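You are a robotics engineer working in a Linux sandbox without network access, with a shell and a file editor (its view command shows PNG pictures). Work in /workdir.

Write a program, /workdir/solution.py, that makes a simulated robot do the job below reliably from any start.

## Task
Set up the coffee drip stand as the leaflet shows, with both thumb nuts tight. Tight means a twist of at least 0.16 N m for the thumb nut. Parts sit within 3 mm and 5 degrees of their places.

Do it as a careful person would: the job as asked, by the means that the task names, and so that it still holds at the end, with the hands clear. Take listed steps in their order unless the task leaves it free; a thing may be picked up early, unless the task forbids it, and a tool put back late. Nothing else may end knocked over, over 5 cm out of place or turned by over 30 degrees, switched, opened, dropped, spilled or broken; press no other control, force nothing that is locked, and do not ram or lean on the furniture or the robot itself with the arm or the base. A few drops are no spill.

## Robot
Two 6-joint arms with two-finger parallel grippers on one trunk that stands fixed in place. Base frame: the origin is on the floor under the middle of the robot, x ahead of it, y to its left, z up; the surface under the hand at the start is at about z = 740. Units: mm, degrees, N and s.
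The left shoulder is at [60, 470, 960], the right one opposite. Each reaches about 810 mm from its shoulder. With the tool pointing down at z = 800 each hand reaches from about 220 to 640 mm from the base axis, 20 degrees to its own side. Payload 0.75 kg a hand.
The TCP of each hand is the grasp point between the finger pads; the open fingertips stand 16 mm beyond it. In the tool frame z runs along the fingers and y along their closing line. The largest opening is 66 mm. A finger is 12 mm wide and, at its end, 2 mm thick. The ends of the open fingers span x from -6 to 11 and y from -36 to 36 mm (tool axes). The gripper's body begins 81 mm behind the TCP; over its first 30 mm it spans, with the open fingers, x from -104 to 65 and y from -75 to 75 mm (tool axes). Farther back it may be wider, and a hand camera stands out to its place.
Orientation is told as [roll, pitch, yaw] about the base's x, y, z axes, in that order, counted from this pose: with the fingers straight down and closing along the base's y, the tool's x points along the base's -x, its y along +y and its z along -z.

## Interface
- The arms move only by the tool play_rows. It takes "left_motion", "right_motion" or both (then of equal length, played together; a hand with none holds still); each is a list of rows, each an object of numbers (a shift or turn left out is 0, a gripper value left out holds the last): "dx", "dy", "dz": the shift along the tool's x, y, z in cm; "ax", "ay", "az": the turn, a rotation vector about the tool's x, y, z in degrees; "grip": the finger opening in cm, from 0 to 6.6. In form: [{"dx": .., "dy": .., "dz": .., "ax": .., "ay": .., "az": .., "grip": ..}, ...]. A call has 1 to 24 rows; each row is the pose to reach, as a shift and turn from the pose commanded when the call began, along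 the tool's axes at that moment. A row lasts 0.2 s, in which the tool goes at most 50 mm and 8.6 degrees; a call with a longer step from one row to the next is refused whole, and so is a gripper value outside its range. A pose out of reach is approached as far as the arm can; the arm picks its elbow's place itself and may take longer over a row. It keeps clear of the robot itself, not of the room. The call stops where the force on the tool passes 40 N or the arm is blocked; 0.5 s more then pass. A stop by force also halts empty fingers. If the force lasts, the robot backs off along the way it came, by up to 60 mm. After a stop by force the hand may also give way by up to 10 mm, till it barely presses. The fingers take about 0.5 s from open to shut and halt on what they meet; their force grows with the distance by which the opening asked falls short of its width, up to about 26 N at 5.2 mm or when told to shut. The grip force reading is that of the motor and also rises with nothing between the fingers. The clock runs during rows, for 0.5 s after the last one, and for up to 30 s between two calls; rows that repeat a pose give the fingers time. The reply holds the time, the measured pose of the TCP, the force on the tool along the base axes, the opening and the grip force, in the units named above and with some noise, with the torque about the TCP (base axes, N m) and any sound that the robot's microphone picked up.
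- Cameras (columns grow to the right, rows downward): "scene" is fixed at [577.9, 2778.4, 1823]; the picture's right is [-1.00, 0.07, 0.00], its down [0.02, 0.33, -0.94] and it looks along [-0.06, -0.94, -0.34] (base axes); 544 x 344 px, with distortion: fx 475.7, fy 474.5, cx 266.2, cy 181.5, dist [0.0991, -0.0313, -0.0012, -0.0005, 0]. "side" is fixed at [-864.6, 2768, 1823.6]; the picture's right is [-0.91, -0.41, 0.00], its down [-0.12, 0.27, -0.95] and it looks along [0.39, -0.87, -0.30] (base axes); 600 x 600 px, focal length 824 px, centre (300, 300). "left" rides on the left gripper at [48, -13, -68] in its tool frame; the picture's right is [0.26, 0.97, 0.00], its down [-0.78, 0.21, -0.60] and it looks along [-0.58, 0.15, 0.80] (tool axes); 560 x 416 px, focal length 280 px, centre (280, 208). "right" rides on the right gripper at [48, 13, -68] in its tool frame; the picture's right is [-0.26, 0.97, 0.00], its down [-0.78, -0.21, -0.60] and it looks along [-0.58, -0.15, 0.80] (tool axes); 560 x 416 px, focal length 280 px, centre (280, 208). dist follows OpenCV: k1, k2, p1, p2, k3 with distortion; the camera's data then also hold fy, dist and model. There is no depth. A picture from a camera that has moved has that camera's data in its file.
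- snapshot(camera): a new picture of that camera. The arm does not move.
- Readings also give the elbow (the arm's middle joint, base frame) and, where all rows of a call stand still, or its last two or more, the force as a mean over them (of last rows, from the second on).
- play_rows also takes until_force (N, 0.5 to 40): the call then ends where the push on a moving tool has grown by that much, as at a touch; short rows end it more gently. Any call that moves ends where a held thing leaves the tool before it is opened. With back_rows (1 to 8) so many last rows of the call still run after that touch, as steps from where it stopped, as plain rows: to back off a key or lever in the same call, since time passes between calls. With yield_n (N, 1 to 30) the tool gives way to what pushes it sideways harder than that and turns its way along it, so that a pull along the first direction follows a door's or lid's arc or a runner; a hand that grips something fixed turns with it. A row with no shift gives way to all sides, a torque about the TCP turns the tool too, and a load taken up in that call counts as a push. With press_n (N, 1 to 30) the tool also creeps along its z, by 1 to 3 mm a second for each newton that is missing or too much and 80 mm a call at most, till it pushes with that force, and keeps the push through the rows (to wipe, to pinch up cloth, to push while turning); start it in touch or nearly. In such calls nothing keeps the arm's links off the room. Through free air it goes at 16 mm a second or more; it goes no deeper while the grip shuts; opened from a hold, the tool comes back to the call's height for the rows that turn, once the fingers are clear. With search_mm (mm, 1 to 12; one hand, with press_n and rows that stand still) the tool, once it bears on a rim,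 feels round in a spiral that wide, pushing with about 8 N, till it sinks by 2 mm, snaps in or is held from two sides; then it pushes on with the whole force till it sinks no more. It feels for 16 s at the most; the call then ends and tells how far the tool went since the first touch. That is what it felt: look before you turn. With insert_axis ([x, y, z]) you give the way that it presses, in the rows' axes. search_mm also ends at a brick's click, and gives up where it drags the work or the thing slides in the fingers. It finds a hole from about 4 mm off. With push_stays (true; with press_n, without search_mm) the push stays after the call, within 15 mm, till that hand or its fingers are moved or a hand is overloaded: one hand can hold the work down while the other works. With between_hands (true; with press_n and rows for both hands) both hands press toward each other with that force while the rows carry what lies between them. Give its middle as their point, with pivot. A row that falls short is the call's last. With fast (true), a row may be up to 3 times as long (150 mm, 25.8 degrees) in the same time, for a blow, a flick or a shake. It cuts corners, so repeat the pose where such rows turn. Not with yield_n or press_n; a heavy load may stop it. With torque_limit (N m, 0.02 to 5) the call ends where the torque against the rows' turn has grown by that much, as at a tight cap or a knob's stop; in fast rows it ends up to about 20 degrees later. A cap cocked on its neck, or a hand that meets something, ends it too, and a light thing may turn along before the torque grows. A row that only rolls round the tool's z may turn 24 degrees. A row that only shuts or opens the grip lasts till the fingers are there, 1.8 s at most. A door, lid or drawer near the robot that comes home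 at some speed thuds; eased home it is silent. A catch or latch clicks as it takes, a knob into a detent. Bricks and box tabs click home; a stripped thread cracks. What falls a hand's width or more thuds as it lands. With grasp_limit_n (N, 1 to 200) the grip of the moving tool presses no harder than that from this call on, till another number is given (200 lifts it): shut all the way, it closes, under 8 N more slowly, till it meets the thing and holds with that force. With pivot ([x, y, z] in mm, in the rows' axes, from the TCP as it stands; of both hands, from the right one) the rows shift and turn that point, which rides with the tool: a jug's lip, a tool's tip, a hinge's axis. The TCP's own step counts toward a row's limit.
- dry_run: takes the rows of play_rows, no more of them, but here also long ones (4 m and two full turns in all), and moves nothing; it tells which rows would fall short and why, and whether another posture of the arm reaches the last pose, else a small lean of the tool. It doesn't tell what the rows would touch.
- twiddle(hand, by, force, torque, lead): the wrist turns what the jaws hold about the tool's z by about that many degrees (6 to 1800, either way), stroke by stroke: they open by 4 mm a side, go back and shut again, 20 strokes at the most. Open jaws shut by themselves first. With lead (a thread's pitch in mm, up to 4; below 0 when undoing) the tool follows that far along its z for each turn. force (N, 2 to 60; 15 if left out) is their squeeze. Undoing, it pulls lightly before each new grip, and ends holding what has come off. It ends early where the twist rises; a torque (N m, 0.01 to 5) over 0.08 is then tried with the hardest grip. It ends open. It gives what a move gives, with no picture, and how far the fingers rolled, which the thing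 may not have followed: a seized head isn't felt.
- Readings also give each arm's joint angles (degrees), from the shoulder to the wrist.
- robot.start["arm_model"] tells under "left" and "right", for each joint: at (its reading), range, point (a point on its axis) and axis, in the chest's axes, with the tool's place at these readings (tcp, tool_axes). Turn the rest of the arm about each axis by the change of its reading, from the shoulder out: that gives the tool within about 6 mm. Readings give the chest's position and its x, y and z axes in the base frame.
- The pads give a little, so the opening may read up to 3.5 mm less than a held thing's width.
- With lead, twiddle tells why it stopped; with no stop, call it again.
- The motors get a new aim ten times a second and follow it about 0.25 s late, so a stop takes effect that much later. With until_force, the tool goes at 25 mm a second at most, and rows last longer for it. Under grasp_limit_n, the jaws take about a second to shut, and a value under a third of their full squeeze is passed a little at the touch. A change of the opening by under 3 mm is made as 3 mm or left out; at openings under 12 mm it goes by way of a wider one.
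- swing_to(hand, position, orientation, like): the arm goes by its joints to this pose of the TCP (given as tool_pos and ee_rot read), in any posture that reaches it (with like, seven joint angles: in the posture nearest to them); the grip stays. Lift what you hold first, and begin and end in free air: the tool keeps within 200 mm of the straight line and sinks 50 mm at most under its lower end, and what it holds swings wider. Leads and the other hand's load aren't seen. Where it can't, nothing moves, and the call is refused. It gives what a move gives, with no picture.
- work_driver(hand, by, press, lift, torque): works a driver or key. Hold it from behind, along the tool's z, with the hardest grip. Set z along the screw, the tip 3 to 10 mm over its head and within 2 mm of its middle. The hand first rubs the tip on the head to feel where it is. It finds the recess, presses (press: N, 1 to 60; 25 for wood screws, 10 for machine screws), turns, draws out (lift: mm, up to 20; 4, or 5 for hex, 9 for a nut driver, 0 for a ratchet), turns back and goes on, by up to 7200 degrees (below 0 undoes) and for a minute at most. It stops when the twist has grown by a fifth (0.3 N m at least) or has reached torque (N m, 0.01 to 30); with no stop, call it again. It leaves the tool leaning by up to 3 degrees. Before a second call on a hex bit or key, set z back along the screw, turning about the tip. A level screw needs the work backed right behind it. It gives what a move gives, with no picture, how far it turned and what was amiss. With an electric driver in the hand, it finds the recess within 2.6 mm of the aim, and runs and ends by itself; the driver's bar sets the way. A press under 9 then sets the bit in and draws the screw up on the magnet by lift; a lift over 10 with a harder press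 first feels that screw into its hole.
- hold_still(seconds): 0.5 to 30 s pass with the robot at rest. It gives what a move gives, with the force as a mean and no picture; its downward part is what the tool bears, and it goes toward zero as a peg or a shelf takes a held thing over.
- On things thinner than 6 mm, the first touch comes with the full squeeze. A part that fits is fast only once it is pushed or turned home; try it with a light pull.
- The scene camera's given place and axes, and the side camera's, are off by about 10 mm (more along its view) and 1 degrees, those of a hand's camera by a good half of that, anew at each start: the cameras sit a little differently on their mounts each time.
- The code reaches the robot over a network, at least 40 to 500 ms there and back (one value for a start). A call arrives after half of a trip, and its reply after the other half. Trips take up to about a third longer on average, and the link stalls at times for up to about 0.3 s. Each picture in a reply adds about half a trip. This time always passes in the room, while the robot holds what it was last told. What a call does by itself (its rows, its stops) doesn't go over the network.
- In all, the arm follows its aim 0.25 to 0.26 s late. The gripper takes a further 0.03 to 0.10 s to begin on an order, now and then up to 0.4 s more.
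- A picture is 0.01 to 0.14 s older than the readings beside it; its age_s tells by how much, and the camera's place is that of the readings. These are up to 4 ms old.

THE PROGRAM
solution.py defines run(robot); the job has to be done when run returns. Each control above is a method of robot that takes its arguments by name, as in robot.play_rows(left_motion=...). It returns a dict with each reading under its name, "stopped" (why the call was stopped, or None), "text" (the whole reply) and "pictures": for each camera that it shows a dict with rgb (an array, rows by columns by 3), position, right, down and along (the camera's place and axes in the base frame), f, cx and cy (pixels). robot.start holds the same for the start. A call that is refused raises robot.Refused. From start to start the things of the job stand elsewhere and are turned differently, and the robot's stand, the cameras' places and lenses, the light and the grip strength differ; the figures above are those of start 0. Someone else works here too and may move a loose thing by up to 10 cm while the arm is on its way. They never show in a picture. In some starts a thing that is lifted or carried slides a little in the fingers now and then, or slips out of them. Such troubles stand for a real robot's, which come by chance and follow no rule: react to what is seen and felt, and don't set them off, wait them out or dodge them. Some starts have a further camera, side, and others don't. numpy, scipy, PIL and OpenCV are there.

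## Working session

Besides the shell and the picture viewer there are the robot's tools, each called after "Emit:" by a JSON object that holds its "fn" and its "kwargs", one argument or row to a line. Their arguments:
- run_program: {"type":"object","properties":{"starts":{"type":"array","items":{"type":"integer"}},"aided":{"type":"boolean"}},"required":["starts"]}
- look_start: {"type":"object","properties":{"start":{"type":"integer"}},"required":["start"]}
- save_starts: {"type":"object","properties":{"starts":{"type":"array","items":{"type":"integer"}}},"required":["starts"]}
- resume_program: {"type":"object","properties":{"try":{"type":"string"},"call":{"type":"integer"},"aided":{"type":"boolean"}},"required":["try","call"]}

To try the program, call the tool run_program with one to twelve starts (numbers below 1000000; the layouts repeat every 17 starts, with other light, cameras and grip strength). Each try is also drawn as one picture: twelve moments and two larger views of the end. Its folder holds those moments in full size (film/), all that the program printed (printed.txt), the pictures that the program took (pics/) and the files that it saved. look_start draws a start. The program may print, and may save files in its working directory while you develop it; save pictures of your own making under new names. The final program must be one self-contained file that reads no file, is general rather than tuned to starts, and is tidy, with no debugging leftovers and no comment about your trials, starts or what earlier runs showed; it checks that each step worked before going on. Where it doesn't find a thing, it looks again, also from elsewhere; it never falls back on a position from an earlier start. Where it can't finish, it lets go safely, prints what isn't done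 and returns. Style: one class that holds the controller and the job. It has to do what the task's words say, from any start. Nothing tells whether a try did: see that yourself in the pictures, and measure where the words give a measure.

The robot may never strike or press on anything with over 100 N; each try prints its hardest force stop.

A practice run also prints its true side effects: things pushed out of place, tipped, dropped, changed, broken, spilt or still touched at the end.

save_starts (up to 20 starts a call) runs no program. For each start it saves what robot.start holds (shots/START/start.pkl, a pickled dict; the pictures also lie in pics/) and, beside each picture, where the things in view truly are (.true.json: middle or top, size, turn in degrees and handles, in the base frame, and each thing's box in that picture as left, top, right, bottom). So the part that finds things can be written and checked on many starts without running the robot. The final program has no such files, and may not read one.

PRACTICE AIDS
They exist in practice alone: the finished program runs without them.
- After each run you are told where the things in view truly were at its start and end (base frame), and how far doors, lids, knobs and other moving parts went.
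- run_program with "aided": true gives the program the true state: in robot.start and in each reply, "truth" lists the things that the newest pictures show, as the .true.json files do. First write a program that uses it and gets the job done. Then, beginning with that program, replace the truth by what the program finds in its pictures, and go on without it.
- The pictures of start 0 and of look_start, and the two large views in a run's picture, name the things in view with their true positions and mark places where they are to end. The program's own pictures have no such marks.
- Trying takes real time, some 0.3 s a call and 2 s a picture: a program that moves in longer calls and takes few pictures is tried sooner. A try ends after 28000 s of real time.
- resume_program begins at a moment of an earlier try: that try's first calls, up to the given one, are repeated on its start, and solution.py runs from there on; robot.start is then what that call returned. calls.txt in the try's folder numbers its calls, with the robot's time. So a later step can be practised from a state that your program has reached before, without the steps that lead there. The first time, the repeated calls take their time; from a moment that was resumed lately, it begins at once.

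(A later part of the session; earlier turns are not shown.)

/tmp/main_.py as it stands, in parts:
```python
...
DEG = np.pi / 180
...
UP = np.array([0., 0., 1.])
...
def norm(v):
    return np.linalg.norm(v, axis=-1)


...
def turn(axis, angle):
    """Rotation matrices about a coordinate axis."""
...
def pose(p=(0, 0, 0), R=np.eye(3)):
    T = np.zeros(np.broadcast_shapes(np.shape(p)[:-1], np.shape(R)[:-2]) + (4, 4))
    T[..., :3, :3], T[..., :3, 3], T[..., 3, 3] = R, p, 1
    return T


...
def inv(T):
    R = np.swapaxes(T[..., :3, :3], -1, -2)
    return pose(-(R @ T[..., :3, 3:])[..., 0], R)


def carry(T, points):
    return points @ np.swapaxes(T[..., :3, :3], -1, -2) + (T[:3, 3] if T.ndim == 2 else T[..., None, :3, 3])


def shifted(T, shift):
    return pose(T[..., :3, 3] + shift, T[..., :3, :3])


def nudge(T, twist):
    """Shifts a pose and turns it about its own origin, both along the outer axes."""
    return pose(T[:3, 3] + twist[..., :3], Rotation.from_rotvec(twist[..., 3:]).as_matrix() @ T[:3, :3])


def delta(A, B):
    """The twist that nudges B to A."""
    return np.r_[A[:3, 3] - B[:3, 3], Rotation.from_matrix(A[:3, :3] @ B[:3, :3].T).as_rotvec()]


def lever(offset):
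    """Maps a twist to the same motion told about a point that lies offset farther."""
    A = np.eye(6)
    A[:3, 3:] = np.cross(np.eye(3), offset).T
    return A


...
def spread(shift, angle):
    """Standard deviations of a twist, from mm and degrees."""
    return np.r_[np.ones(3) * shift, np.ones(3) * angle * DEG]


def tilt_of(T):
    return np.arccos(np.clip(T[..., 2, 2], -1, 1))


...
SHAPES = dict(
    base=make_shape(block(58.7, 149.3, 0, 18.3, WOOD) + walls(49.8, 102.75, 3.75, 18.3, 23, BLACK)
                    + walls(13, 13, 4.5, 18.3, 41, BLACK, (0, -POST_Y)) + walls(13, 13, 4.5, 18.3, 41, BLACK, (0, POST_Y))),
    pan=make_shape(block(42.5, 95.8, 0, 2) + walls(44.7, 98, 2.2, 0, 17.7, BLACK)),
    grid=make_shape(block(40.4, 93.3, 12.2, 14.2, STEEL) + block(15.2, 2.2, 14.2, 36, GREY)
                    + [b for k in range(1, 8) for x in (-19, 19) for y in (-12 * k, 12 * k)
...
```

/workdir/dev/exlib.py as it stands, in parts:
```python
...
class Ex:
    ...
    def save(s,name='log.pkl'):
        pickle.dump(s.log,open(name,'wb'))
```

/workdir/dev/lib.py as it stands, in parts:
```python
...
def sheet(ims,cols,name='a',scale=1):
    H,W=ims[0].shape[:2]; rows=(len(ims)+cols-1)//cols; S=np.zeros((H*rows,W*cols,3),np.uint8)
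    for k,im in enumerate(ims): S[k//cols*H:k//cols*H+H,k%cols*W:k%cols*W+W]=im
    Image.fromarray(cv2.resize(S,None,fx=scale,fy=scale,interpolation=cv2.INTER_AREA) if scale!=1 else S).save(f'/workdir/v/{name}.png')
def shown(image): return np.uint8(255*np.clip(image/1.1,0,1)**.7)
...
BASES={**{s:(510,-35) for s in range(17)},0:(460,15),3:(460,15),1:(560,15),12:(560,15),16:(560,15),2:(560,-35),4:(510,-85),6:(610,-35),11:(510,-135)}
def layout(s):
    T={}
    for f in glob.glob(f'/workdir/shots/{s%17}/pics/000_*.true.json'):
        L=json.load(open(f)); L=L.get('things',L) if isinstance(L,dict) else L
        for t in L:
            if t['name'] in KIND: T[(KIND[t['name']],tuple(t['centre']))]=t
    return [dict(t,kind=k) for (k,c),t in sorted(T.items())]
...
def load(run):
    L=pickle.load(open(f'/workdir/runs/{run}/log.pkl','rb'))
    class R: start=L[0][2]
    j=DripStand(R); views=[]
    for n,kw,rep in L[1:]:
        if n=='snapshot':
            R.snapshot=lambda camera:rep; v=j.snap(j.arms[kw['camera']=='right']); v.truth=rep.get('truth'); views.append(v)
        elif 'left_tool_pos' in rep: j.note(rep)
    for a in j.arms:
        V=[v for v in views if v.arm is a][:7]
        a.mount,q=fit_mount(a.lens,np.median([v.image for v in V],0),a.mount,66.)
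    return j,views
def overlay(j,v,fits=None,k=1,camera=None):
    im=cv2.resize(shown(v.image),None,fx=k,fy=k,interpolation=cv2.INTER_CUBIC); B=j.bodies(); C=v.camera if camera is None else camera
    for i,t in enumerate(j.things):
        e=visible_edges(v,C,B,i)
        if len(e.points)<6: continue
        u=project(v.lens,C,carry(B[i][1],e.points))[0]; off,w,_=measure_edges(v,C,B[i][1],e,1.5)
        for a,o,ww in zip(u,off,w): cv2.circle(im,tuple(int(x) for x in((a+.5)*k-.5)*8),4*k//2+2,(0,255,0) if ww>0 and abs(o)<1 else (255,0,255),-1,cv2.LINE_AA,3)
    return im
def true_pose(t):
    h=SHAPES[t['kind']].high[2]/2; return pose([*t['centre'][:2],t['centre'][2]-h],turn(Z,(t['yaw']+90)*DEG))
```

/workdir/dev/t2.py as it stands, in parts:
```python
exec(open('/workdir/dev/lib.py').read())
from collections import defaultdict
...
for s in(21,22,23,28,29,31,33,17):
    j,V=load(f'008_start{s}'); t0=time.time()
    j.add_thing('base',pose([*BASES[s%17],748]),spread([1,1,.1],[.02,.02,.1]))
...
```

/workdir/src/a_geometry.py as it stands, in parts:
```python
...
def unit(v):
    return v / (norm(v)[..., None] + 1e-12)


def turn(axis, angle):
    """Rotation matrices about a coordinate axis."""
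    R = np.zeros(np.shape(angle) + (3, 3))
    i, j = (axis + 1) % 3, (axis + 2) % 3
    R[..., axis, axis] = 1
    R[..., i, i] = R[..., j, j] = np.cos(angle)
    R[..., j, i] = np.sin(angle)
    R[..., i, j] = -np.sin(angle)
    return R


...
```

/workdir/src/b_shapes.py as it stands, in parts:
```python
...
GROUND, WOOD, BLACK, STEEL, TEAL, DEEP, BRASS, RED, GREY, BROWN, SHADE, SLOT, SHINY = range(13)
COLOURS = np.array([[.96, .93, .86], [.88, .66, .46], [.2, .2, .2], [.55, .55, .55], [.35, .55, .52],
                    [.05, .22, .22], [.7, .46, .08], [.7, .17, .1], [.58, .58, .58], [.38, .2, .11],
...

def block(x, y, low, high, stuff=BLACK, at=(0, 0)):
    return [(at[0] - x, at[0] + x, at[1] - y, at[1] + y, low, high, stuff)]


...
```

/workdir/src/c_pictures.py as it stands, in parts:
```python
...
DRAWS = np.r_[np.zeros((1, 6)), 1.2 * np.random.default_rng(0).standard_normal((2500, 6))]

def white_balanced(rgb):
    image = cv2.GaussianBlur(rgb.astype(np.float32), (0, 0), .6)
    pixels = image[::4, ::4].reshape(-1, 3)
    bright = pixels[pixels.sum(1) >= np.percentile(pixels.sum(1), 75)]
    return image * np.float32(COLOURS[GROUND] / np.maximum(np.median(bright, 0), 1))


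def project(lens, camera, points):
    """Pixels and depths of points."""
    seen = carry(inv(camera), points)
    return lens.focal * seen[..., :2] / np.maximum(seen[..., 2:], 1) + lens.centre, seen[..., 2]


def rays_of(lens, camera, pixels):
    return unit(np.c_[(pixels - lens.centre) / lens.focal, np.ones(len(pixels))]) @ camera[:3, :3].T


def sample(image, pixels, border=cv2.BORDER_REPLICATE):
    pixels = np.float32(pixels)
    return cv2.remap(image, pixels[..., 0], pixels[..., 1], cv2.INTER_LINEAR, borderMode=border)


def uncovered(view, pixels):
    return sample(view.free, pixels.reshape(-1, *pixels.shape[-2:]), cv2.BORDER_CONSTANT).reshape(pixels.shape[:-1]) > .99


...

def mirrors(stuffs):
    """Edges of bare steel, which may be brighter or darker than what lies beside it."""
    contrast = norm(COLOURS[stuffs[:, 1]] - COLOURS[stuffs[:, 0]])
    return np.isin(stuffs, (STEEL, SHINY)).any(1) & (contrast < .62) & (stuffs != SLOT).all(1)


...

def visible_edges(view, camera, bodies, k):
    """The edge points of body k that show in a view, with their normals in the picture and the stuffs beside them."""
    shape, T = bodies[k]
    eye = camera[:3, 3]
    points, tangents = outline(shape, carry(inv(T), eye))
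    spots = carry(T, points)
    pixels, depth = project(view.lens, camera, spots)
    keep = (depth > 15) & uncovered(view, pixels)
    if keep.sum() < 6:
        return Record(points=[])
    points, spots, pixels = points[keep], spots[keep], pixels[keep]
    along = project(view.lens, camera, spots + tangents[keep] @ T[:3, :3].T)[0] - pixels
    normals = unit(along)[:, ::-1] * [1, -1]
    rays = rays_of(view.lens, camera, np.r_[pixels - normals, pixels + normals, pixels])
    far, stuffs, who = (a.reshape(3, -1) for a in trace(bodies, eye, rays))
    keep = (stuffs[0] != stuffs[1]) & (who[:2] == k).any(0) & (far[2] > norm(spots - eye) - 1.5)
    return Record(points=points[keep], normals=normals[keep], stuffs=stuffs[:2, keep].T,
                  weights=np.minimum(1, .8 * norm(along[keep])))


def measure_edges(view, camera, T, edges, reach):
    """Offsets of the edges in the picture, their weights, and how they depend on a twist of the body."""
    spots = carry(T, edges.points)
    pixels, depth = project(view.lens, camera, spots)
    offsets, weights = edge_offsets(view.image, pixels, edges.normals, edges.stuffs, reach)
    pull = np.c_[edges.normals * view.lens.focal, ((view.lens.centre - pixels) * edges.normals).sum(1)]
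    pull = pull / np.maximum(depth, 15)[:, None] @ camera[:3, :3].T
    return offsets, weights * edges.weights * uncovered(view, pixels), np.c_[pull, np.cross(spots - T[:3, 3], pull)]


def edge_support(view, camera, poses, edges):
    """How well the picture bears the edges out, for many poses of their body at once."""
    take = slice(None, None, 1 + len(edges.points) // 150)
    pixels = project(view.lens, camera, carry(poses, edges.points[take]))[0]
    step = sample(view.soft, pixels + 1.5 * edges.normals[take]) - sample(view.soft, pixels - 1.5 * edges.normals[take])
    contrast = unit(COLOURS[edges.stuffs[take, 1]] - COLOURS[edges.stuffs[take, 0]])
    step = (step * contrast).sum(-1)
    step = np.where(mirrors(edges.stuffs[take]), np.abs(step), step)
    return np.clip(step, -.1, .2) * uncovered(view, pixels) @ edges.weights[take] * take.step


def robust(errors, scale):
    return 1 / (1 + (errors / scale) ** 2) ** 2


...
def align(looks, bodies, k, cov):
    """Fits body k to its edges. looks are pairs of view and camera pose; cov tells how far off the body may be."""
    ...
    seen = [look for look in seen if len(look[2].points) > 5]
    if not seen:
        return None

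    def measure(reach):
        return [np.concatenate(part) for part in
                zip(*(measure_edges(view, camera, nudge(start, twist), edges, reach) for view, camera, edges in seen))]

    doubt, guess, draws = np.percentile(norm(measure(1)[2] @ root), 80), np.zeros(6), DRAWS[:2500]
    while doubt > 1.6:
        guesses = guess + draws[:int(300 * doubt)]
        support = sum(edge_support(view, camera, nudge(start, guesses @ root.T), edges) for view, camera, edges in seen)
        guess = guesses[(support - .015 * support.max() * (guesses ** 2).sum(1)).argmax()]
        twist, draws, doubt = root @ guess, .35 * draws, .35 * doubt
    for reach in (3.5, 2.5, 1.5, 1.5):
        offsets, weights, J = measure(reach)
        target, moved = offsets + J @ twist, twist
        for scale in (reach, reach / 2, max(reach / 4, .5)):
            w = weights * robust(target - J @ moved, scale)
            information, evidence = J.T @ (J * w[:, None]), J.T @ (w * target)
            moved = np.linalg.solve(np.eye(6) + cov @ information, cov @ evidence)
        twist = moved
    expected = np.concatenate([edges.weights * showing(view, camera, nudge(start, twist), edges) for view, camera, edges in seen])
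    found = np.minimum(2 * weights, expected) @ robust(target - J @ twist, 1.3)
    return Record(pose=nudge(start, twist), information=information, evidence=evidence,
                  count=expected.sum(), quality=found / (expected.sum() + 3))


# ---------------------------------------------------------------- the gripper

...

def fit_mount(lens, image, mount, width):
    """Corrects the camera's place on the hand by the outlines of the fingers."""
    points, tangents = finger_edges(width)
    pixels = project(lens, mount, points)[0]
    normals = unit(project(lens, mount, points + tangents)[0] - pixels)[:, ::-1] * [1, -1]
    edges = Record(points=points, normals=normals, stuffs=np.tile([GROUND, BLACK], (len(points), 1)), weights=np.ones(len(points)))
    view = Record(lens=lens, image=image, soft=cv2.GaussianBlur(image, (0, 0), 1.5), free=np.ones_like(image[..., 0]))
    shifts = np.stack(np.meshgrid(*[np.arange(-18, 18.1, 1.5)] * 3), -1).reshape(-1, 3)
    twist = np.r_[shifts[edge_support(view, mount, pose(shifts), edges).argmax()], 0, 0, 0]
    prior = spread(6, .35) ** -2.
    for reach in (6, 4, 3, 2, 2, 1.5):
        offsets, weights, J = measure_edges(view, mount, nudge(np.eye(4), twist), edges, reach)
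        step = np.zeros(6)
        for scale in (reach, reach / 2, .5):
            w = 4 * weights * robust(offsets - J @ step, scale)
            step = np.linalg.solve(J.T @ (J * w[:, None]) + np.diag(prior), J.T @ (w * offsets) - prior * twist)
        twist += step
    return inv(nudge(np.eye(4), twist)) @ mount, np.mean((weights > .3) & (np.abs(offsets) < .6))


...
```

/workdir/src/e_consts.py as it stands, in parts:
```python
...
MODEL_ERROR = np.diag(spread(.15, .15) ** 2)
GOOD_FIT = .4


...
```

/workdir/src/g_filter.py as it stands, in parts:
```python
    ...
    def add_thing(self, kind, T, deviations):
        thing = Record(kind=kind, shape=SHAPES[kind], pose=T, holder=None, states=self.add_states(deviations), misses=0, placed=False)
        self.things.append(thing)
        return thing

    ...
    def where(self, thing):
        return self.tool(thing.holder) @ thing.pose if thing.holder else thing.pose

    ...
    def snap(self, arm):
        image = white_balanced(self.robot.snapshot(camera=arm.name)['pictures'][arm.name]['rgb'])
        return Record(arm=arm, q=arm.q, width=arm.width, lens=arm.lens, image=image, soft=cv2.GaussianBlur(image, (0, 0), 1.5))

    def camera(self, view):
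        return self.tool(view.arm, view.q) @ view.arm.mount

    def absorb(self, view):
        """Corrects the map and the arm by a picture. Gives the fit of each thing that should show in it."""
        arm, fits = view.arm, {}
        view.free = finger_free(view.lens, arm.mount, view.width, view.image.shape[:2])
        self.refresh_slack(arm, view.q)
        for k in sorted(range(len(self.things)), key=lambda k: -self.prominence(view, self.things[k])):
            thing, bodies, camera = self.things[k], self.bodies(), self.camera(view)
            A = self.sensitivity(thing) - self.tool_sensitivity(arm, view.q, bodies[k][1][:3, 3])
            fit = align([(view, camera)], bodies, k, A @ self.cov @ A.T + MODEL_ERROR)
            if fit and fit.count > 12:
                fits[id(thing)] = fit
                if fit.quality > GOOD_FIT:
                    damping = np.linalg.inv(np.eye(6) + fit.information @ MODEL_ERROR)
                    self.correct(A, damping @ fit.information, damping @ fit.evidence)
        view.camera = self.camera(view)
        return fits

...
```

View /workdir/v/a.png

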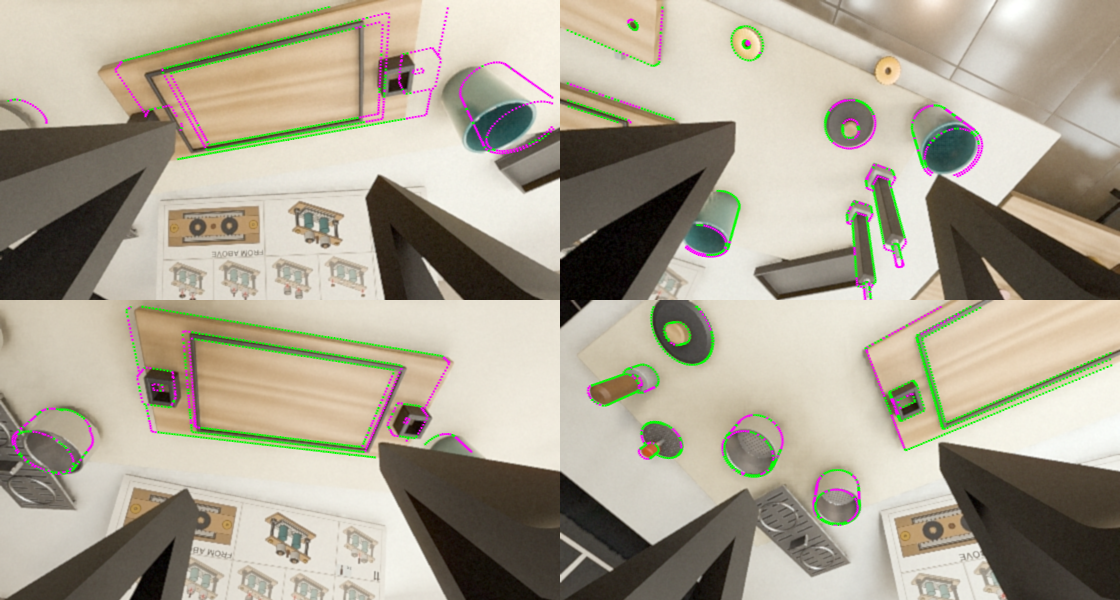

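```bash
cd /workdir; python3 - <<'E'
p='/workdir/src/c_pictures.py'; s=open(p).read()
a=s.index("    doubt, guess, draws = np.percentile"); b=s.index("    for reach in (3.5, 2.5, 1.5, 1.5):")
s=s[:a]+'''    doubt, guesses, scale = np.percentile(norm(measure(1)[2] @ root), 80), np.zeros((1, 6)), 1.
    while doubt * scale > 1.5:
        draws = DRAWS[:max(30, int(min(300 * doubt, len(DRAWS)) / len(guesses)))]
        guesses = (guesses[:, None] + scale * draws).reshape(-1, 6)
        support = sum(edge_support(view, camera, nudge(start, guesses @ root.T), edges) for view, camera, edges in seen)
        guesses = guesses[np.argsort(.008 * support.max() * (guesses ** 2).sum(1) - support)[:20]]
        twist, scale = root @ guesses[0], .45 * scale
'''+s[b:]
a=s.index("    found = np.minimum(2 * weights"); b=s.index("# ---------------------------------------------------------------- the gripper")
s=s[:a]+'''    found = np.minimum(2 * weights, expected) * robust(target - J @ twist, 1.3)
    facing = (np.concatenate([edges.normals for *_, edges in seen]) @ turn(Z, np.arange(6) * 30 * DEG)[:, :2, X].T) ** 4
    overall = found.sum() / (expected.sum() + 3)
    return Record(pose=nudge(start, twist), information=information, evidence=evidence, count=expected.sum(),
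                  quality=(overall + ((found @ facing + overall) / (expected @ facing + 1)).min()) / 2)


'''+s[b:]
s=s.replace('''    return np.clip(step, -.1, .2) * uncovered(view, pixels) @ edges.weights[take] * take.step''','''    rarity = 1 / (.1 + ((edges.normals[take] @ edges.normals[take].T) ** 2).mean(1))
    return np.clip(step, -.1, .15) * uncovered(view, pixels) @ (edges.weights[take] * rarity) * take.step''')
open(p,'w').write(s)
E
cat > src/d_finding.py <<'E'
# ---------------------------------------------------------------- finding parts by colour

BOARD_Z, COUNTER_Z = 748., 740.
BOARD = np.array([[-190, -430], [130, 430]])
CELL = 2.

# For each kind: its tell-tale colour, the heights at which that shows, and half its extent from above.
LOOKS = dict(base=('warm', [18], (59, 149)), bridge=('warm', [18], (29, 148)), pan=('dark', [9], (45, 98)),
             beaker=('teal', [65], 26), post=('dark', [40, 80, 120], 8), lid=('dark', [9], 28),
             brush=('brown', [45, 70], 9), disc=('red', [33], 8), grid=('steel', [14], (41, 94)),
             nut=('warm', [12], 13), cup=('steel', [35, 55], 26))


def ramp(value, low, high):
    return np.clip((value - low) / (high - low), 0, 1)


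def colour_cue(view, name):
    """How much each pixel looks like a named colour, from 0 to 1."""
    red, green, blue = np.moveaxis(np.log(view.soft + .02), -1, 0)
    light, redness, warmth = view.soft.mean(2), red - green, red - green / 2 - blue / 2
    if name == 'steel':
        grain = cv2.blur(np.abs(view.image - view.soft).mean(2), (7, 7))
        return np.maximum(ramp(light, .75, .55), ramp(grain, .015, .035)) * ramp(warmth, .26, .2)
    return dict(warm=ramp(warmth, .16, .24) * ramp(light, .2, .35), teal=ramp(redness, -.02, -.25), red=ramp(redness, .45, .6),
                dark=ramp(light, .58, .44) * ramp(np.abs(redness), .3, .2), brown=ramp(warmth, .35, .55) * ramp(light, .55, .45))[name]


def mosaic(views, cues, weights, region, height):
    """The mean of the cues over all views, laid onto a level plane."""
    size = tuple(np.int32((region[1] - region[0]) / CELL))
    total = 0
    for view, cue, weight in zip(views, cues, weights):
        K = np.c_[np.eye(3, 2) * view.lens.focal, [*view.lens.centre, 1]]
        H = K @ inv(view.camera)[:3] @ [[CELL, 0, region[0][X]], [0, CELL, region[0][Y]], [0, 0, height], [0, 0, 1]]
        steep = -rays_of(view.lens, view.camera, np.indices(cue.shape[::-1]).T.reshape(-1, 2))[:, Z].reshape(cue.shape)
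        weight = np.float32(weight * ramp(steep, .4, 1) ** 2)
        total = total + cv2.warpPerspective(np.dstack([cue * weight, weight]), H, size, flags=cv2.WARP_INVERSE_MAP | cv2.INTER_LINEAR)
    return total[..., 0] / (total[..., 1] + .05)


def unexplained(view, bodies):
    """Where a view shows neither the fingers nor any of these bodies."""
    covered = np.zeros(view.free.shape, np.uint8)
    for shape, T in bodies:
        pixels, depth = project(view.lens, view.camera, carry(T, shape.points))
        if depth.min() > 15:
            cv2.fillConvexPoly(covered, cv2.convexHull(np.int32(pixels)), 1)
    return view.free * (1 - cv2.dilate(covered, np.ones((5, 5), np.uint8)))


def colour_seeds(kind, views, bodies, region, count):
    """The likeliest places for a kind of part: score, tell-tale point and turn."""
    name, heights, extent = LOOKS[kind]
    cues, weights = [colour_cue(view, name) for view in views], [unexplained(view, bodies) for view in views]
    plan = np.mean([mosaic(views, cues, weights, region, BOARD_Z + height) for height in heights], 0)
    reach = int((norm(np.ravel(extent)) + 12) / CELL)
    cells = CELL * (np.indices((2 * reach + 1,) * 2).T - reach)
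    yaws, scores = np.arange(-90, 90, 5 if np.ndim(extent) else 180) * DEG, []
    for yaw in yaws:
        beyond = (np.abs(cells @ turn(Z, yaw)[:2, :2]) - extent).max(2) if np.ndim(extent) else norm(cells) - extent
        inside, around = beyond < 0, (beyond > 3) & (beyond < 12)
        scores.append(cv2.filter2D(plan, -1, inside / inside.sum() - .8 * around / around.sum(), borderType=cv2.BORDER_CONSTANT))
    best, seeds = np.max(scores, 0), []
    for _ in range(count):
        row, column = np.unravel_index(best.argmax(), best.shape)
        point = np.r_[region[0] + CELL * np.array([column, row]), BOARD_Z + np.mean(heights)]
        seeds.append((best[row, column], point, yaws[np.argmax([score[row, column] for score in scores])]))
        cv2.circle(best, (int(column), int(row)), int((np.min(extent) + 10) / CELL), -1, -1)
    return seeds


def resting(kind, point, R):
    """The pose of a part that rests on the board, turned by R, with its tell-tale point over the given one."""
    shape = SHAPES[kind]
    T = pose(point - R[:, Z] * np.mean(LOOKS[kind][1]), R)
    return shifted(T, UP * (BOARD_Z - carry(T, shape.points)[:, Z].min()))


E
cat > src/i_survey.py <<'E'
    # ------------------------------------------------------------ finding things

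    def best_looks(self, views, shape, T, count):
        """The views that show a pose best, with their cameras."""
        def merit(view):
            spots = carry(T, shape.points[::8])
            pixels, depth = project(view.lens, view.camera, spots)
            return ((depth > 15) & uncovered(view, pixels)).mean() ** 3 / norm(spots[0] - view.camera[:3, 3]) ** 2
        return [(view, view.camera) for view in sorted(views, key=merit, reverse=True)[:count]]

    def fit_at(self, kind, views, others, point, yaw, looks):
        """The best fit of a kind of part near a point, trying it upright first and then leaning or lying."""
        shape, key, best = SHAPES[kind], np.mean(LOOKS[kind][1]), None
        looks = self.best_looks(views, shape, resting(kind, point, turn(Z, yaw)), looks)

        def attempt(T, shift, angle):
            about_key = lever(-key * T[:3, Z])
            fit = align(looks, others + [(shape, T)], len(others), about_key @ np.diag(spread(shift, angle) ** 2) @ about_key.T)
            return fit if fit and fit.count > 20 else Record(quality=0, pose=T)

        tilts = TILTS.get(kind, ())
        leans = [[(0, 0)]] + [[(tilt, heading) for heading in range(0, 360, 45 if tilt < 180 else 360)] for tilt in tilts]
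        for group in leans:
            for tilt, heading in group:
                R = turn(Z, heading * DEG) @ turn(Y, tilt * DEG) @ turn(Z, yaw)
                fit = attempt(resting(kind, point, R), [4, 4, 3], [8, 8, .01] if tilts else [2, 2, 25 if kind == 'post' else 3])
                fit = attempt(fit.pose, 1.5, [4, 4, .01] if tilts else 1) if fit.quality > .15 else fit
                best = fit if best is None or fit.quality > best.quality + .02 else best
            if best.quality > CLEAR_FIT:
                break
        return best

    def find(self, kind, views, region, count=1, ignore=None, looks=3):
        """Poses of parts of a kind that the views show and the map lacks, best first."""
        others, fits = [(thing.shape, self.where(thing)) for thing in self.things if thing is not ignore], []
        seeds = colour_seeds(kind, views, others, region, count + 3)
        for score, point, yaw in seeds:
            if score > .1 and sum(fit.quality > CLEAR_FIT for fit in fits) < count:
                fit = self.fit_at(kind, views, others + [(SHAPES[kind], fit.pose) for fit in fits], point, yaw, looks)
                if fit.quality > GOOD_FIT and all(norm(fit.pose[:3, 3] - known.pose[:3, 3]) > 12 for known in fits):
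                    fits.append(fit)
        return sorted(fits, key=lambda fit: -fit.quality)[:count]

E
python3 - <<'E'
p='/workdir/src/e_consts.py'; s=open(p).read()
s=s.replace("GOOD_FIT = .4\n","""GOOD_FIT, CLEAR_FIT = .4, .62
COUNTS = dict(bridge=1, pan=1, beaker=2, post=2, lid=2, brush=1, disc=2, grid=1, nut=2, cup=2)
TILTS = dict(beaker=(17,), lid=(17,), disc=(17,), cup=(17,), nut=(20, 55, 90), brush=())
""")
open(p,'w').write(s)
p='/workdir/src/g_filter.py'; s=open(p).read()
s=s.replace("def absorb(self, view):","def absorb(self, view, only=None):").replace("""            thing, bodies, camera = self.things[k], self.bodies(), self.camera(view)
""","""            if only is not None and not any(self.things[k] is thing for thing in only):
                continue
            thing, bodies, camera = self.things[k], self.bodies(), self.camera(view)
""")
open(p,'w').write(s)
E
cat > dev/t3.py <<'E'
exec(open('/workdir/dev/lib.py').read())
def centre(t): return carry(t.pose,UP*t.shape.high[2]/2)
ims=[]
for s in [int(a) for a in sys.argv[1:]] or (21,22,23,28,29,31,33,17):
    j,V=load(f'008_start{s}'); t0=time.time()
    for v in V: j.absorb(v)
    f=j.find('base',V[:1],np.array([[330,-330],[760,280]]),looks=1)
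    b=j.add_thing('base',pose([*f[0].pose[:2,3],748],turn(Z,0)),spread([12,12,.1],[.02,.02,1.5])); out=[f'base q{f[0].quality:.2f}']
    for v in V: j.absorb(v)
    for kind,n in COUNTS.items():
        t1=time.time(); F=j.find(kind,V,b.pose[:2,3]+np.array([[-240,-520],[290,520]]),n)
        new=[j.add_thing(kind,f.pose,spread(2,[3,3,2 if kind in('pan','grid','bridge','post') else .01])) for f in F]
        for t,f in zip(new,F): t.q=f.quality
        if len(F)<n: out.append(f'MISSING {kind}')
        for v in V: j.absorb(v,new)
    for v in V: j.absorb(v)
    W=pose([*BASES[s%17],748])@inv(b.pose); L=layout(s)
    for t in j.things[1:]:
        c=carry(W,centre(t)); g=min((l for l in L if l['kind']==t.kind),key=lambda l:norm(l['centre']-c)); e=c-g['centre']; dt=tilt_of(t.pose)/DEG-g['tilt']
        out.append(f"{t.kind}:{t.q:.2f}"+(f"[{e.round(1)} t{tilt_of(t.pose)/DEG:.0f}/{g['tilt']}]" if norm(e)>2.2 or abs(dt)>4 else ''))
    print(s,f'{time.time()-t0:.0f}s',delta(b.pose,pose([*BASES[s%17],748]))/spread(1,1),*out)
    ims+=[overlay(j,v)[:260] for v in(V[2],V[4],V[9],V[11])]
sheet(ims[:8],2)
E
python3 dev/t3.py
```

```text
21 26s [ 6.77 -5.88 -0.02  0.    0.01 -0.77] base q0.89 bridge:0.43 pan:0.70 beaker:0.72 beaker:0.69 post:0.57 post:0.56 lid:0.75 lid:0.60[[-0.4  0.5 -2.4] t5/0] brush:0.55[[-0.3  1.9 -2.4] t5/0] disc:0.66[[ 0.4 -2.1  1. ] t21/17] disc:0.56[[-0.5 -1.3 -2.5] t1/0] grid:0.67 nut:0.87 nut:0.58[[-0.4 -2.2  6.3] t84/90] cup:0.69 cup:0.68
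22 33s [-5.63  0.28  0.01 -0.01  0.01  0.12] base q0.87 MISSING bridge pan:0.72[[ 1.5  2.2 -2.4] t4/4] beaker:0.66[[-0.3  2.5 -3.6] t0/0] beaker:0.52 post:0.61[[ 0.2  1.9 -2.7] t0/0] post:0.52[[ 0.7  2.  -1.5] t0/0] lid:0.82 lid:0.63[[ 0.   1.3 -4.4] t6/0] brush:0.51[[-0.3  0.2 -4. ] t3/0] disc:0.51[[ 0.5 -2.4 -3.6] t1/0] disc:0.49[[-0.6 -1.9 -4.7] t1/0] grid:0.61 nut:0.75 nut:0.54[[ 362.7 -200.5    7.8] t52/0] cup:0.55[[ 0.8  0.3 -3.3] t3/0] cup:0.53
23 22s [-2.04  0.91  0.   -0.01 -0.    0.13] base q0.82 MISSING bridge pan:0.85 beaker:0.79 beaker:0.78 post:0.62 post:0.58 lid:0.84 lid:0.69 brush:0.54 disc:0.69 disc:0.64 grid:0.74 nut:0.81 nut:0.60[[ 286.1 -132.8    5.9] t50/0] cup:0.67 cup:0.64
28 29s [-4.35 -4.48  0.03 -0.01  0.   -0.65] base q0.86 MISSING bridge pan:0.84 beaker:0.70 beaker:0.61 post:0.57 post:0.53 lid:0.79 lid:0.74 brush:0.57 disc:0.47[[-1.  -2.1 -4.7] t21/20] disc:0.45 grid:0.60[[-0.5 -2.6 -4.1] t3/3] nut:0.78 nut:0.73[[-0.3  0.2  0.5] t7/0] cup:0.55 cup:0.53
29 34s [ 3.14 -6.8   0.01 -0.   -0.   -0.61] base q0.76 MISSING bridge pan:0.81 beaker:0.58 beaker:0.48 post:0.55 post:0.54 lid:0.76[[-0.8  0.3 -2.1] t1/0] lid:0.70 brush:0.50[[-0.6  0.  -4. ] t3/0] disc:0.58 disc:0.51[[-0.9 -2.3 -4.7] t1/0] grid:0.66 nut:0.68[[-0.1  0.3  0.2] t5/0] nut:0.56[[115.2 -96.9   5.4] t51/0] cup:0.74 cup:0.66
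31 31s [ 6.06  3.02 -0.   -0.01  0.    0.44] base q0.86 MISSING bridge pan:0.81[[ 1.3  1.9 -2.2] t1/0] beaker:0.70 beaker:0.57[[-0.3  1.9 -1.6] t0/0] post:0.56[[ 0.2  2.4 -1.4] t0/0] post:0.51[[ 0.5  2.  -2. ] t0/0] lid:0.77 lid:0.76[[-0.1  2.1 -2. ] t1/0] brush:0.47[[-0.4 -0.3 -3.7] t3/0] disc:0.58[[-1.1 -2.7 -4.9] t1/0] disc:0.51 grid:0.62 nut:0.77[[ 0.2  0.7 -1. ] t6/0] nut:0.64[[-0.6  0.8 -0.8] t4/0] cup:0.58 cup:0.50
33 33s [ 3.94  2.35 -0.   -0.   -0.    0.3 ] base q0.71 MISSING bridge pan:0.71[[ 1.4  1.6 -1.3] t2/0] beaker:0.55[[ 0.8  2.  -1.4] t0/0] beaker:0.54 post:0.56[[ 0.1  2.1 -1.1] t1/0] post:0.48[[-0.2  2.2 -3.2] t1/0] lid:0.70 lid:0.62[[-0.6  1.4 -1.7] t1/0] brush:0.55[[-1.   2.1 -1.3] t6/0] disc:0.60 disc:0.58[[  85.8 -233.8    0.5] t1/0] grid:0.75 nut:0.74 nut:0.61[[ 368.5 -400.     7.9] t42/0] cup:0.66 cup:0.63
17 30s [ 5.96 -1.4   0.    0.   -0.   -0.27] base q0.90 bridge:0.46 pan:0.77 beaker:0.62 beaker:0.61 post:0.63 post:0.58 lid:0.80[[-0.1 -0.3 -2.2] t0/0] lid:0.61[[-0.5  0.1 -1.4] t4/0] brush:0.48[[-0.2  1.9 -3.6] t6/0] disc:0.67[[-0.7 -0.8  2.1] t20/15] disc:0.51[[ 0.7 -1.7 -2.7] t1/0] grid:0.63 nut:0.82[[-0.6  0.4  0.3] t6/0] nut:0.79[[-0.8  0.5 -0.4] t4/0] cup:0.68 cup:0.68
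```

```bash
cd /workdir; cat >> dev/lib.py <<'E'
def crop(j,v,point,half=45,k=4,raw=False):
    u=project(v.lens,v.camera,np.array([point],float))[0][0].round().astype(int)
    im=cv2.resize(shown(v.image),None,fx=k,fy=k,interpolation=cv2.INTER_CUBIC) if raw else overlay(j,v,k=k)
    im=np.pad(im,((half*k,)*2,(half*k,)*2,(0,0))); u=np.clip(u,0,[559,415])*k
    return im[u[1]:u[1]+2*half*k,u[0]:u[0]+2*half*k]
def truth_map(s,run=None):
    j,V=load(run or f'008_start{s}')
    j.add_thing('base',pose([*BASES[s%17],748]),spread([1,1,.1],[.02,.02,.1]))
    for t in layout(s):
        if not t['tilt']:
            T=true_pose(t); T[2,3]=756 if t['kind']=='bridge' else 748
            j.add_thing(t['kind'],T,spread([.3,.3,.05],[.05,.05,.3]))
            if t['kind'] in('post','brush'): j.add_thing(dict(post='holder',brush='stand')[t['kind']],T,spread([.3,.3,.05],[.05,.05,.3]))
    for v in V+V: j.absorb(v)
    return j,V
E
cat > dev/t1.py <<'E'
exec(open('/workdir/dev/lib.py').read())
ims=[];raw=[]
for s in(21,22,23,29,33):
    j,V=truth_map(s)
    t=[t for t in layout(s) if t['kind']=='nut' and t['tilt']][0]
    for v,c in j.best_looks(V,SHAPES['nut'],pose(t['centre']),2): raw.append(crop(j,v,t['centre'],25,4,True))
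    t=[t for t in j.things if t.kind=='bridge'][0]
    v=j.best_looks(V,t.shape,t.pose,1)[0][0]; ims.append(crop(j,v,carry(t.pose,np.array([0,110.,0])),50,4)[100:300])
sheet(raw,5); a=np.array(Image.open('v/a.png')); sheet(ims[:4],2); b=np.array(Image.open('v/a.png')); Image.fromarray(np.vstack([a,np.pad(b,((0,0),(0,200),(0,0)))])).save('v/a.png')
E
python3 dev/t1.py
```

```text
(no output)
```

View /workdir/v/a.png

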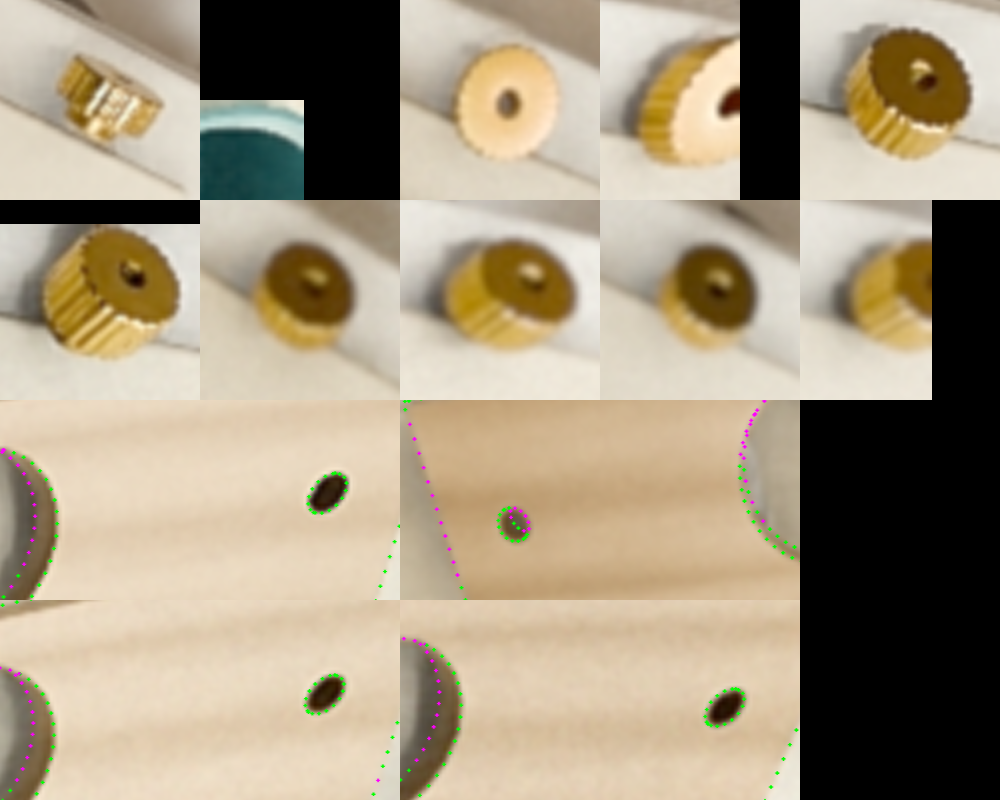

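```bash
cd /workdir; python3 - <<'E'
p='/workdir/src/b_shapes.py'; s=open(p).read()
a=s.index("COLOURS = "); b=s.index("def block(")
s=s[:a]+'''# Each stuff's brightness, red over green and green over blue, and then how much these vary.
COLOURS, SHADINGS = np.hsplit(np.array([
    [.84, .05, .12, .14, .02, .04], [.67, .18, .28, .13, .05, .07], [.26, .06, .12, .10, .05, .07],
    [.50, .05, .08, .30, .04, .05], [.44, -.10, .18, .12, .08, .05], [.17, -.70, .03, .08, .30, .05],
    [.60, .24, .70, .22, .07, .30], [.43, .75, .40, .12, .20, .25], [.53, .05, .13, .12, .03, .05],
    [.31, .38, .52, .07, .07, .12], [.30, .24, .44, .09, .05, .12], [.18, .10, .20, .09, .20, .30],
    [.60, .07, .17, .25, .04, .06]]), 2)


'''+s[b:]
open(p,'w').write(s)
p='/workdir/src/c_pictures.py'; s=open(p).read()
a=s.index("def white_balanced"); b=s.index("def project(")
s=s[:a]+'''def develop(rgb):
    """A picture balanced on its bright ground: sharp, and as brightness and two hues both sharp and soft."""
    image = cv2.GaussianBlur(np.float32(rgb), (0, 0), .6)
    pixels = image[::4, ::4].reshape(-1, 3)
    bright = pixels[pixels.sum(1) >= np.percentile(pixels.sum(1), 75)]
    image *= np.float32([.96, .93, .86] / np.maximum(np.median(bright, 0), 1))
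    tones = np.dstack([image.mean(2), -np.diff(np.log(image + .05))])
    return Record(image=image, tones=tones, soft=cv2.GaussianBlur(tones, (0, 0), 1.3), free=np.ones_like(image[..., 0]))


'''+s[b:]
a=s.index("def mirrors"); b=s.index("def visible_edges")
s=s[:a]+'''def agreement(steps, stuffs):
    """How far steps in tone go the way that is expected between two stuffs; 1 for the full step."""
    expected = COLOURS[stuffs[:, 1]] - COLOURS[stuffs[:, 0]]
    telling = expected / (SHADINGS[stuffs] ** 2).sum(1)
    clearness = (telling * expected).sum(1)
    return ((steps * telling).sum(-1) + 5 * np.abs(steps[..., 0]) / (1 + clearness)) / (1 + clearness)


def edge_offsets(view, pixels, normals, stuffs, reach):
    """Seeks along each normal for the step between two stuffs. Gives its offset and its strength."""
    steps = np.arange(-np.ceil(reach) - 2, np.ceil(reach) + 2.1, .5)
    line = pixels + normals * steps[:, None, None]
    image, tones = sample(view.image, line), sample(view.tones, line)
    slope = norm(image[3:] - image[:-3]) / 1.5
    gate = ramp(agreement(tones[5:] - tones[:-5], stuffs), .04, .25)
    steps, before, peak, after = steps[1:-4, None] + .75, slope[:-2], slope[1:-1], slope[2:]
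    merit = ((peak >= before) & (peak > after)) * gate * np.minimum(peak, .25) * np.exp(-.85 * (steps / reach) ** 2)
    best = merit.argmax(0), np.arange(len(pixels))
    before, peak, after = before[best], peak[best], after[best]
    offsets = steps[best[0], 0] + np.clip(.25 * (before - after) / np.minimum(before - 2 * peak + after, -1e-6), -.5, .5)
    return offsets, (merit[best] > 0) * gate[best] * ramp(peak, .015, .12)


'''+s[b:]
s=s.replace("edge_offsets(view.image, pixels","edge_offsets(view, pixels")
a=s.index("    contrast = unit(COLOURS[edges.stuffs[take"); b=s.index("    rarity = ")
s=s[:a]+s[b:]
s=s.replace("return np.clip(step, -.1, .15) * uncovered(view, pixels) @ (edges.weights[take] * rarity) * take.step","support = np.clip(agreement(step, edges.stuffs[take]), -.3, .5) * uncovered(view, pixels)\n    return support @ (edges.weights[take] * rarity) * take.step")
s=s.replace("found = np.minimum(2 * weights, expected)","found = np.minimum(3 * weights, expected)")
s=s.replace("def fit_mount(lens, image, mount, width):","def fit_mount(lens, pictures, mount, width):")
s=s.replace('''    view = Record(lens=lens, image=image, soft=cv2.GaussianBlur(image, (0, 0), 1.5), free=np.ones_like(image[..., 0]))
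''','''    view = develop(np.median([picture.image for picture in pictures], 0) * 200)
    view.lens = lens
''')
open(p,'w').write(s)
p='/workdir/src/d_finding.py'; s=open(p).read()
a=s.index("def ramp("); b=s.index("def mosaic(")
s=s[:a]+'''def colour_cue(view, name):
    """How much each pixel looks like a named colour, from 0 to 1."""
    light, redness, yellowness = np.moveaxis(view.soft, -1, 0)
    warmth = redness + yellowness / 2
    if name == 'steel':
        grain = cv2.blur(np.abs(view.tones[..., 0] - light), (7, 7))
        return np.maximum(ramp(light, .75, .55), ramp(grain, .015, .035)) * ramp(warmth, .25, .19)
    return dict(warm=ramp(warmth, .15, .23) * ramp(light, .15, .3), teal=ramp(redness, -.02, -.22), red=ramp(redness, .4, .55),
                dark=ramp(light, .58, .44) * ramp(np.abs(redness), .27, .18), brown=ramp(warmth, .32, .5) * ramp(light, .55, .45))[name]


'''+s[b:]
open(p,'w').write(s)
p='/workdir/src/a_geometry.py'; s=open(p).read()
s=s.replace('''def turn(axis''','''def ramp(value, low, high):
    return np.clip((value - low) / (high - low), 0, 1)


def turn(axis''',1)
open(p,'w').write(s)
p='/workdir/src/g_filter.py'; s=open(p).read()
a=s.index("        image = white_balanced"); b=s.index("    def camera(")
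s=s[:a]+'''        view = develop(self.robot.snapshot(camera=arm.name)['pictures'][arm.name]['rgb'])
        view.arm, view.q, view.width, view.lens = arm, arm.q, arm.width, arm.lens
        return view

'''+s[b:]
open(p,'w').write(s)
p='/workdir/dev/lib.py'; s=open(p).read()
s=s.replace("fit_mount(a.lens,np.median([v.image for v in V],0),a.mount,66.)","fit_mount(a.lens,V,a.mount,66.); a.mq=q")
open(p,'w').write(s)
E
cat > dev/t1.py <<'E'
exec(open('/workdir/dev/lib.py').read())
from collections import defaultdict
Q=defaultdict(list); W=defaultdict(list); ims=[]
for s in(21,22,23,28,29,31,33,17):
    j,V=truth_map(s); print(s,[round(a.mq,2) for a in j.arms],end=' ')
    for v in V:
        F=j.absorb(v); B=j.bodies()
        for k,t in enumerate(j.things):
            if id(t) in F:
                Q[t.kind].append(F[id(t)].quality); B2=list(B); B2[k]=(t.shape,shifted(t.pose,[14,11,0])); f=align([(v,v.camera)],B2,k,np.diag(spread(2,2)**2))
                if f and f.count>12: W[t.kind].append(f.quality)
    if s in(21,23,28,17):
        reg=np.array(BASES[s%17])+np.array([[-300,-700],[400,600]]); one=[np.ones((416,560),np.float32)]
        im=shown(np.dstack([mosaic(V,[v.image[...,c] for v in V],[v.free for v in V],reg,740) for c in range(3)])).copy()
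        for x in range(0,350,50): cv2.line(im,(x,0),(x,650),(0,0,255) if x==150 else (120,120,255))
        for y in range(0,650,50): cv2.line(im,(0,y),(350,y),(0,0,255) if y==350 else (120,120,255))
        ims.append(im.transpose(1,0,2)[::-1,::-1])
print()
for k in Q: print(k,len(Q[k]),np.percentile(Q[k],[2,10,50,90]),'wrong',np.percentile(W[k],[50,90,98]))
sheet(ims,2)
E
python3 dev/t1.py
```

```text
21 [np.float64(0.97), np.float64(0.62)] 22 [np.float64(0.97), np.float64(0.92)] 23 [np.float64(0.98), np.float64(0.93)] 28 [np.float64(0.98), np.float64(0.75)] 29 [np.float64(0.98), np.float64(0.82)] 31 [np.float64(1.0), np.float64(0.94)] 33 [np.float64(0.97), np.float64(0.98)] 17 [np.float64(0.99), np.float64(0.97)] 
base 94 [0.34 0.62 0.78 0.86] wrong [0.3  0.51 0.79]
beaker 81 [0.33 0.46 0.69 0.86] wrong [0.34 0.56 0.64]
cup 94 [0.14 0.23 0.39 0.5 ] wrong [0.1  0.29 0.37]
grid 24 [0.43 0.61 0.71 0.76] wrong [0.3  0.44 0.56]
pan 52 [0.46 0.69 0.81 0.94] wrong [0.41 0.68 0.79]
bridge 43 [0.47 0.61 0.7  0.79] wrong [0.15 0.36 0.49]
disc 42 [0.47 0.57 0.69 0.78] wrong [0.09 0.19 0.2 ]
lid 62 [0.64 0.75 0.84 0.9 ] wrong [0.03 0.07 0.19]
holder 68 [0.46 0.52 0.77 0.86] wrong [0.02 0.05 0.1 ]
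post 68 [0.47 0.51 0.62 0.72] wrong [0.59 0.78 0.87]
stand 24 [0.27 0.48 0.62 0.86] wrong [0.03 0.04 0.04]
brush 19 [0.58 0.69 0.77 0.83] wrong [0.02 0.32 0.37]
nut 44 [0.6  0.64 0.77 0.84] wrong [0.05 0.08 0.09]
```

View /workdir/v/a.png

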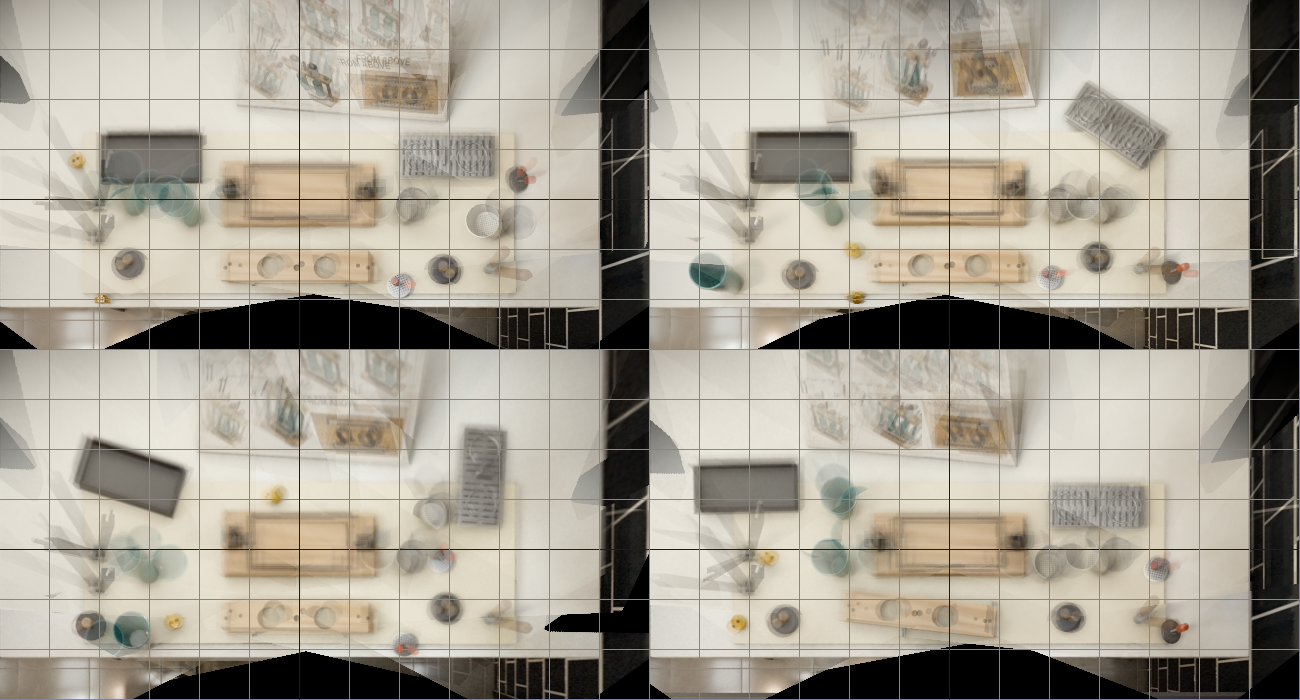

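```bash
cd /workdir; sed -i 's/develop(np.median(\[picture.image for picture in pictures\], 0) \* 200)/develop(200 * np.percentile([picture.image for picture in pictures], 75, axis=0))/' src/c_pictures.py; cat > dev/t1.py <<'E'
exec(open('/workdir/dev/lib.py').read())
ims=[]
for s in(21,22,28,29,31):
    j,V=truth_map(s); print([round(float(a.mq),2) for a in j.arms])
    t=[t for t in j.things if t.kind=='cup'][0]
    for v,c in j.best_looks(V,t.shape,t.pose,3): ims.append(crop(j,v,carry(t.pose,UP*35),42,3))
sheet([ims[3*i+k] for k in range(3) for i in range(5)],5)
E
python3 dev/t1.py
```

```text
[0.98, 0.63]
[0.97, 0.98]
[0.98, 0.88]
[1.0, 0.88]
[1.0, 0.99]
```

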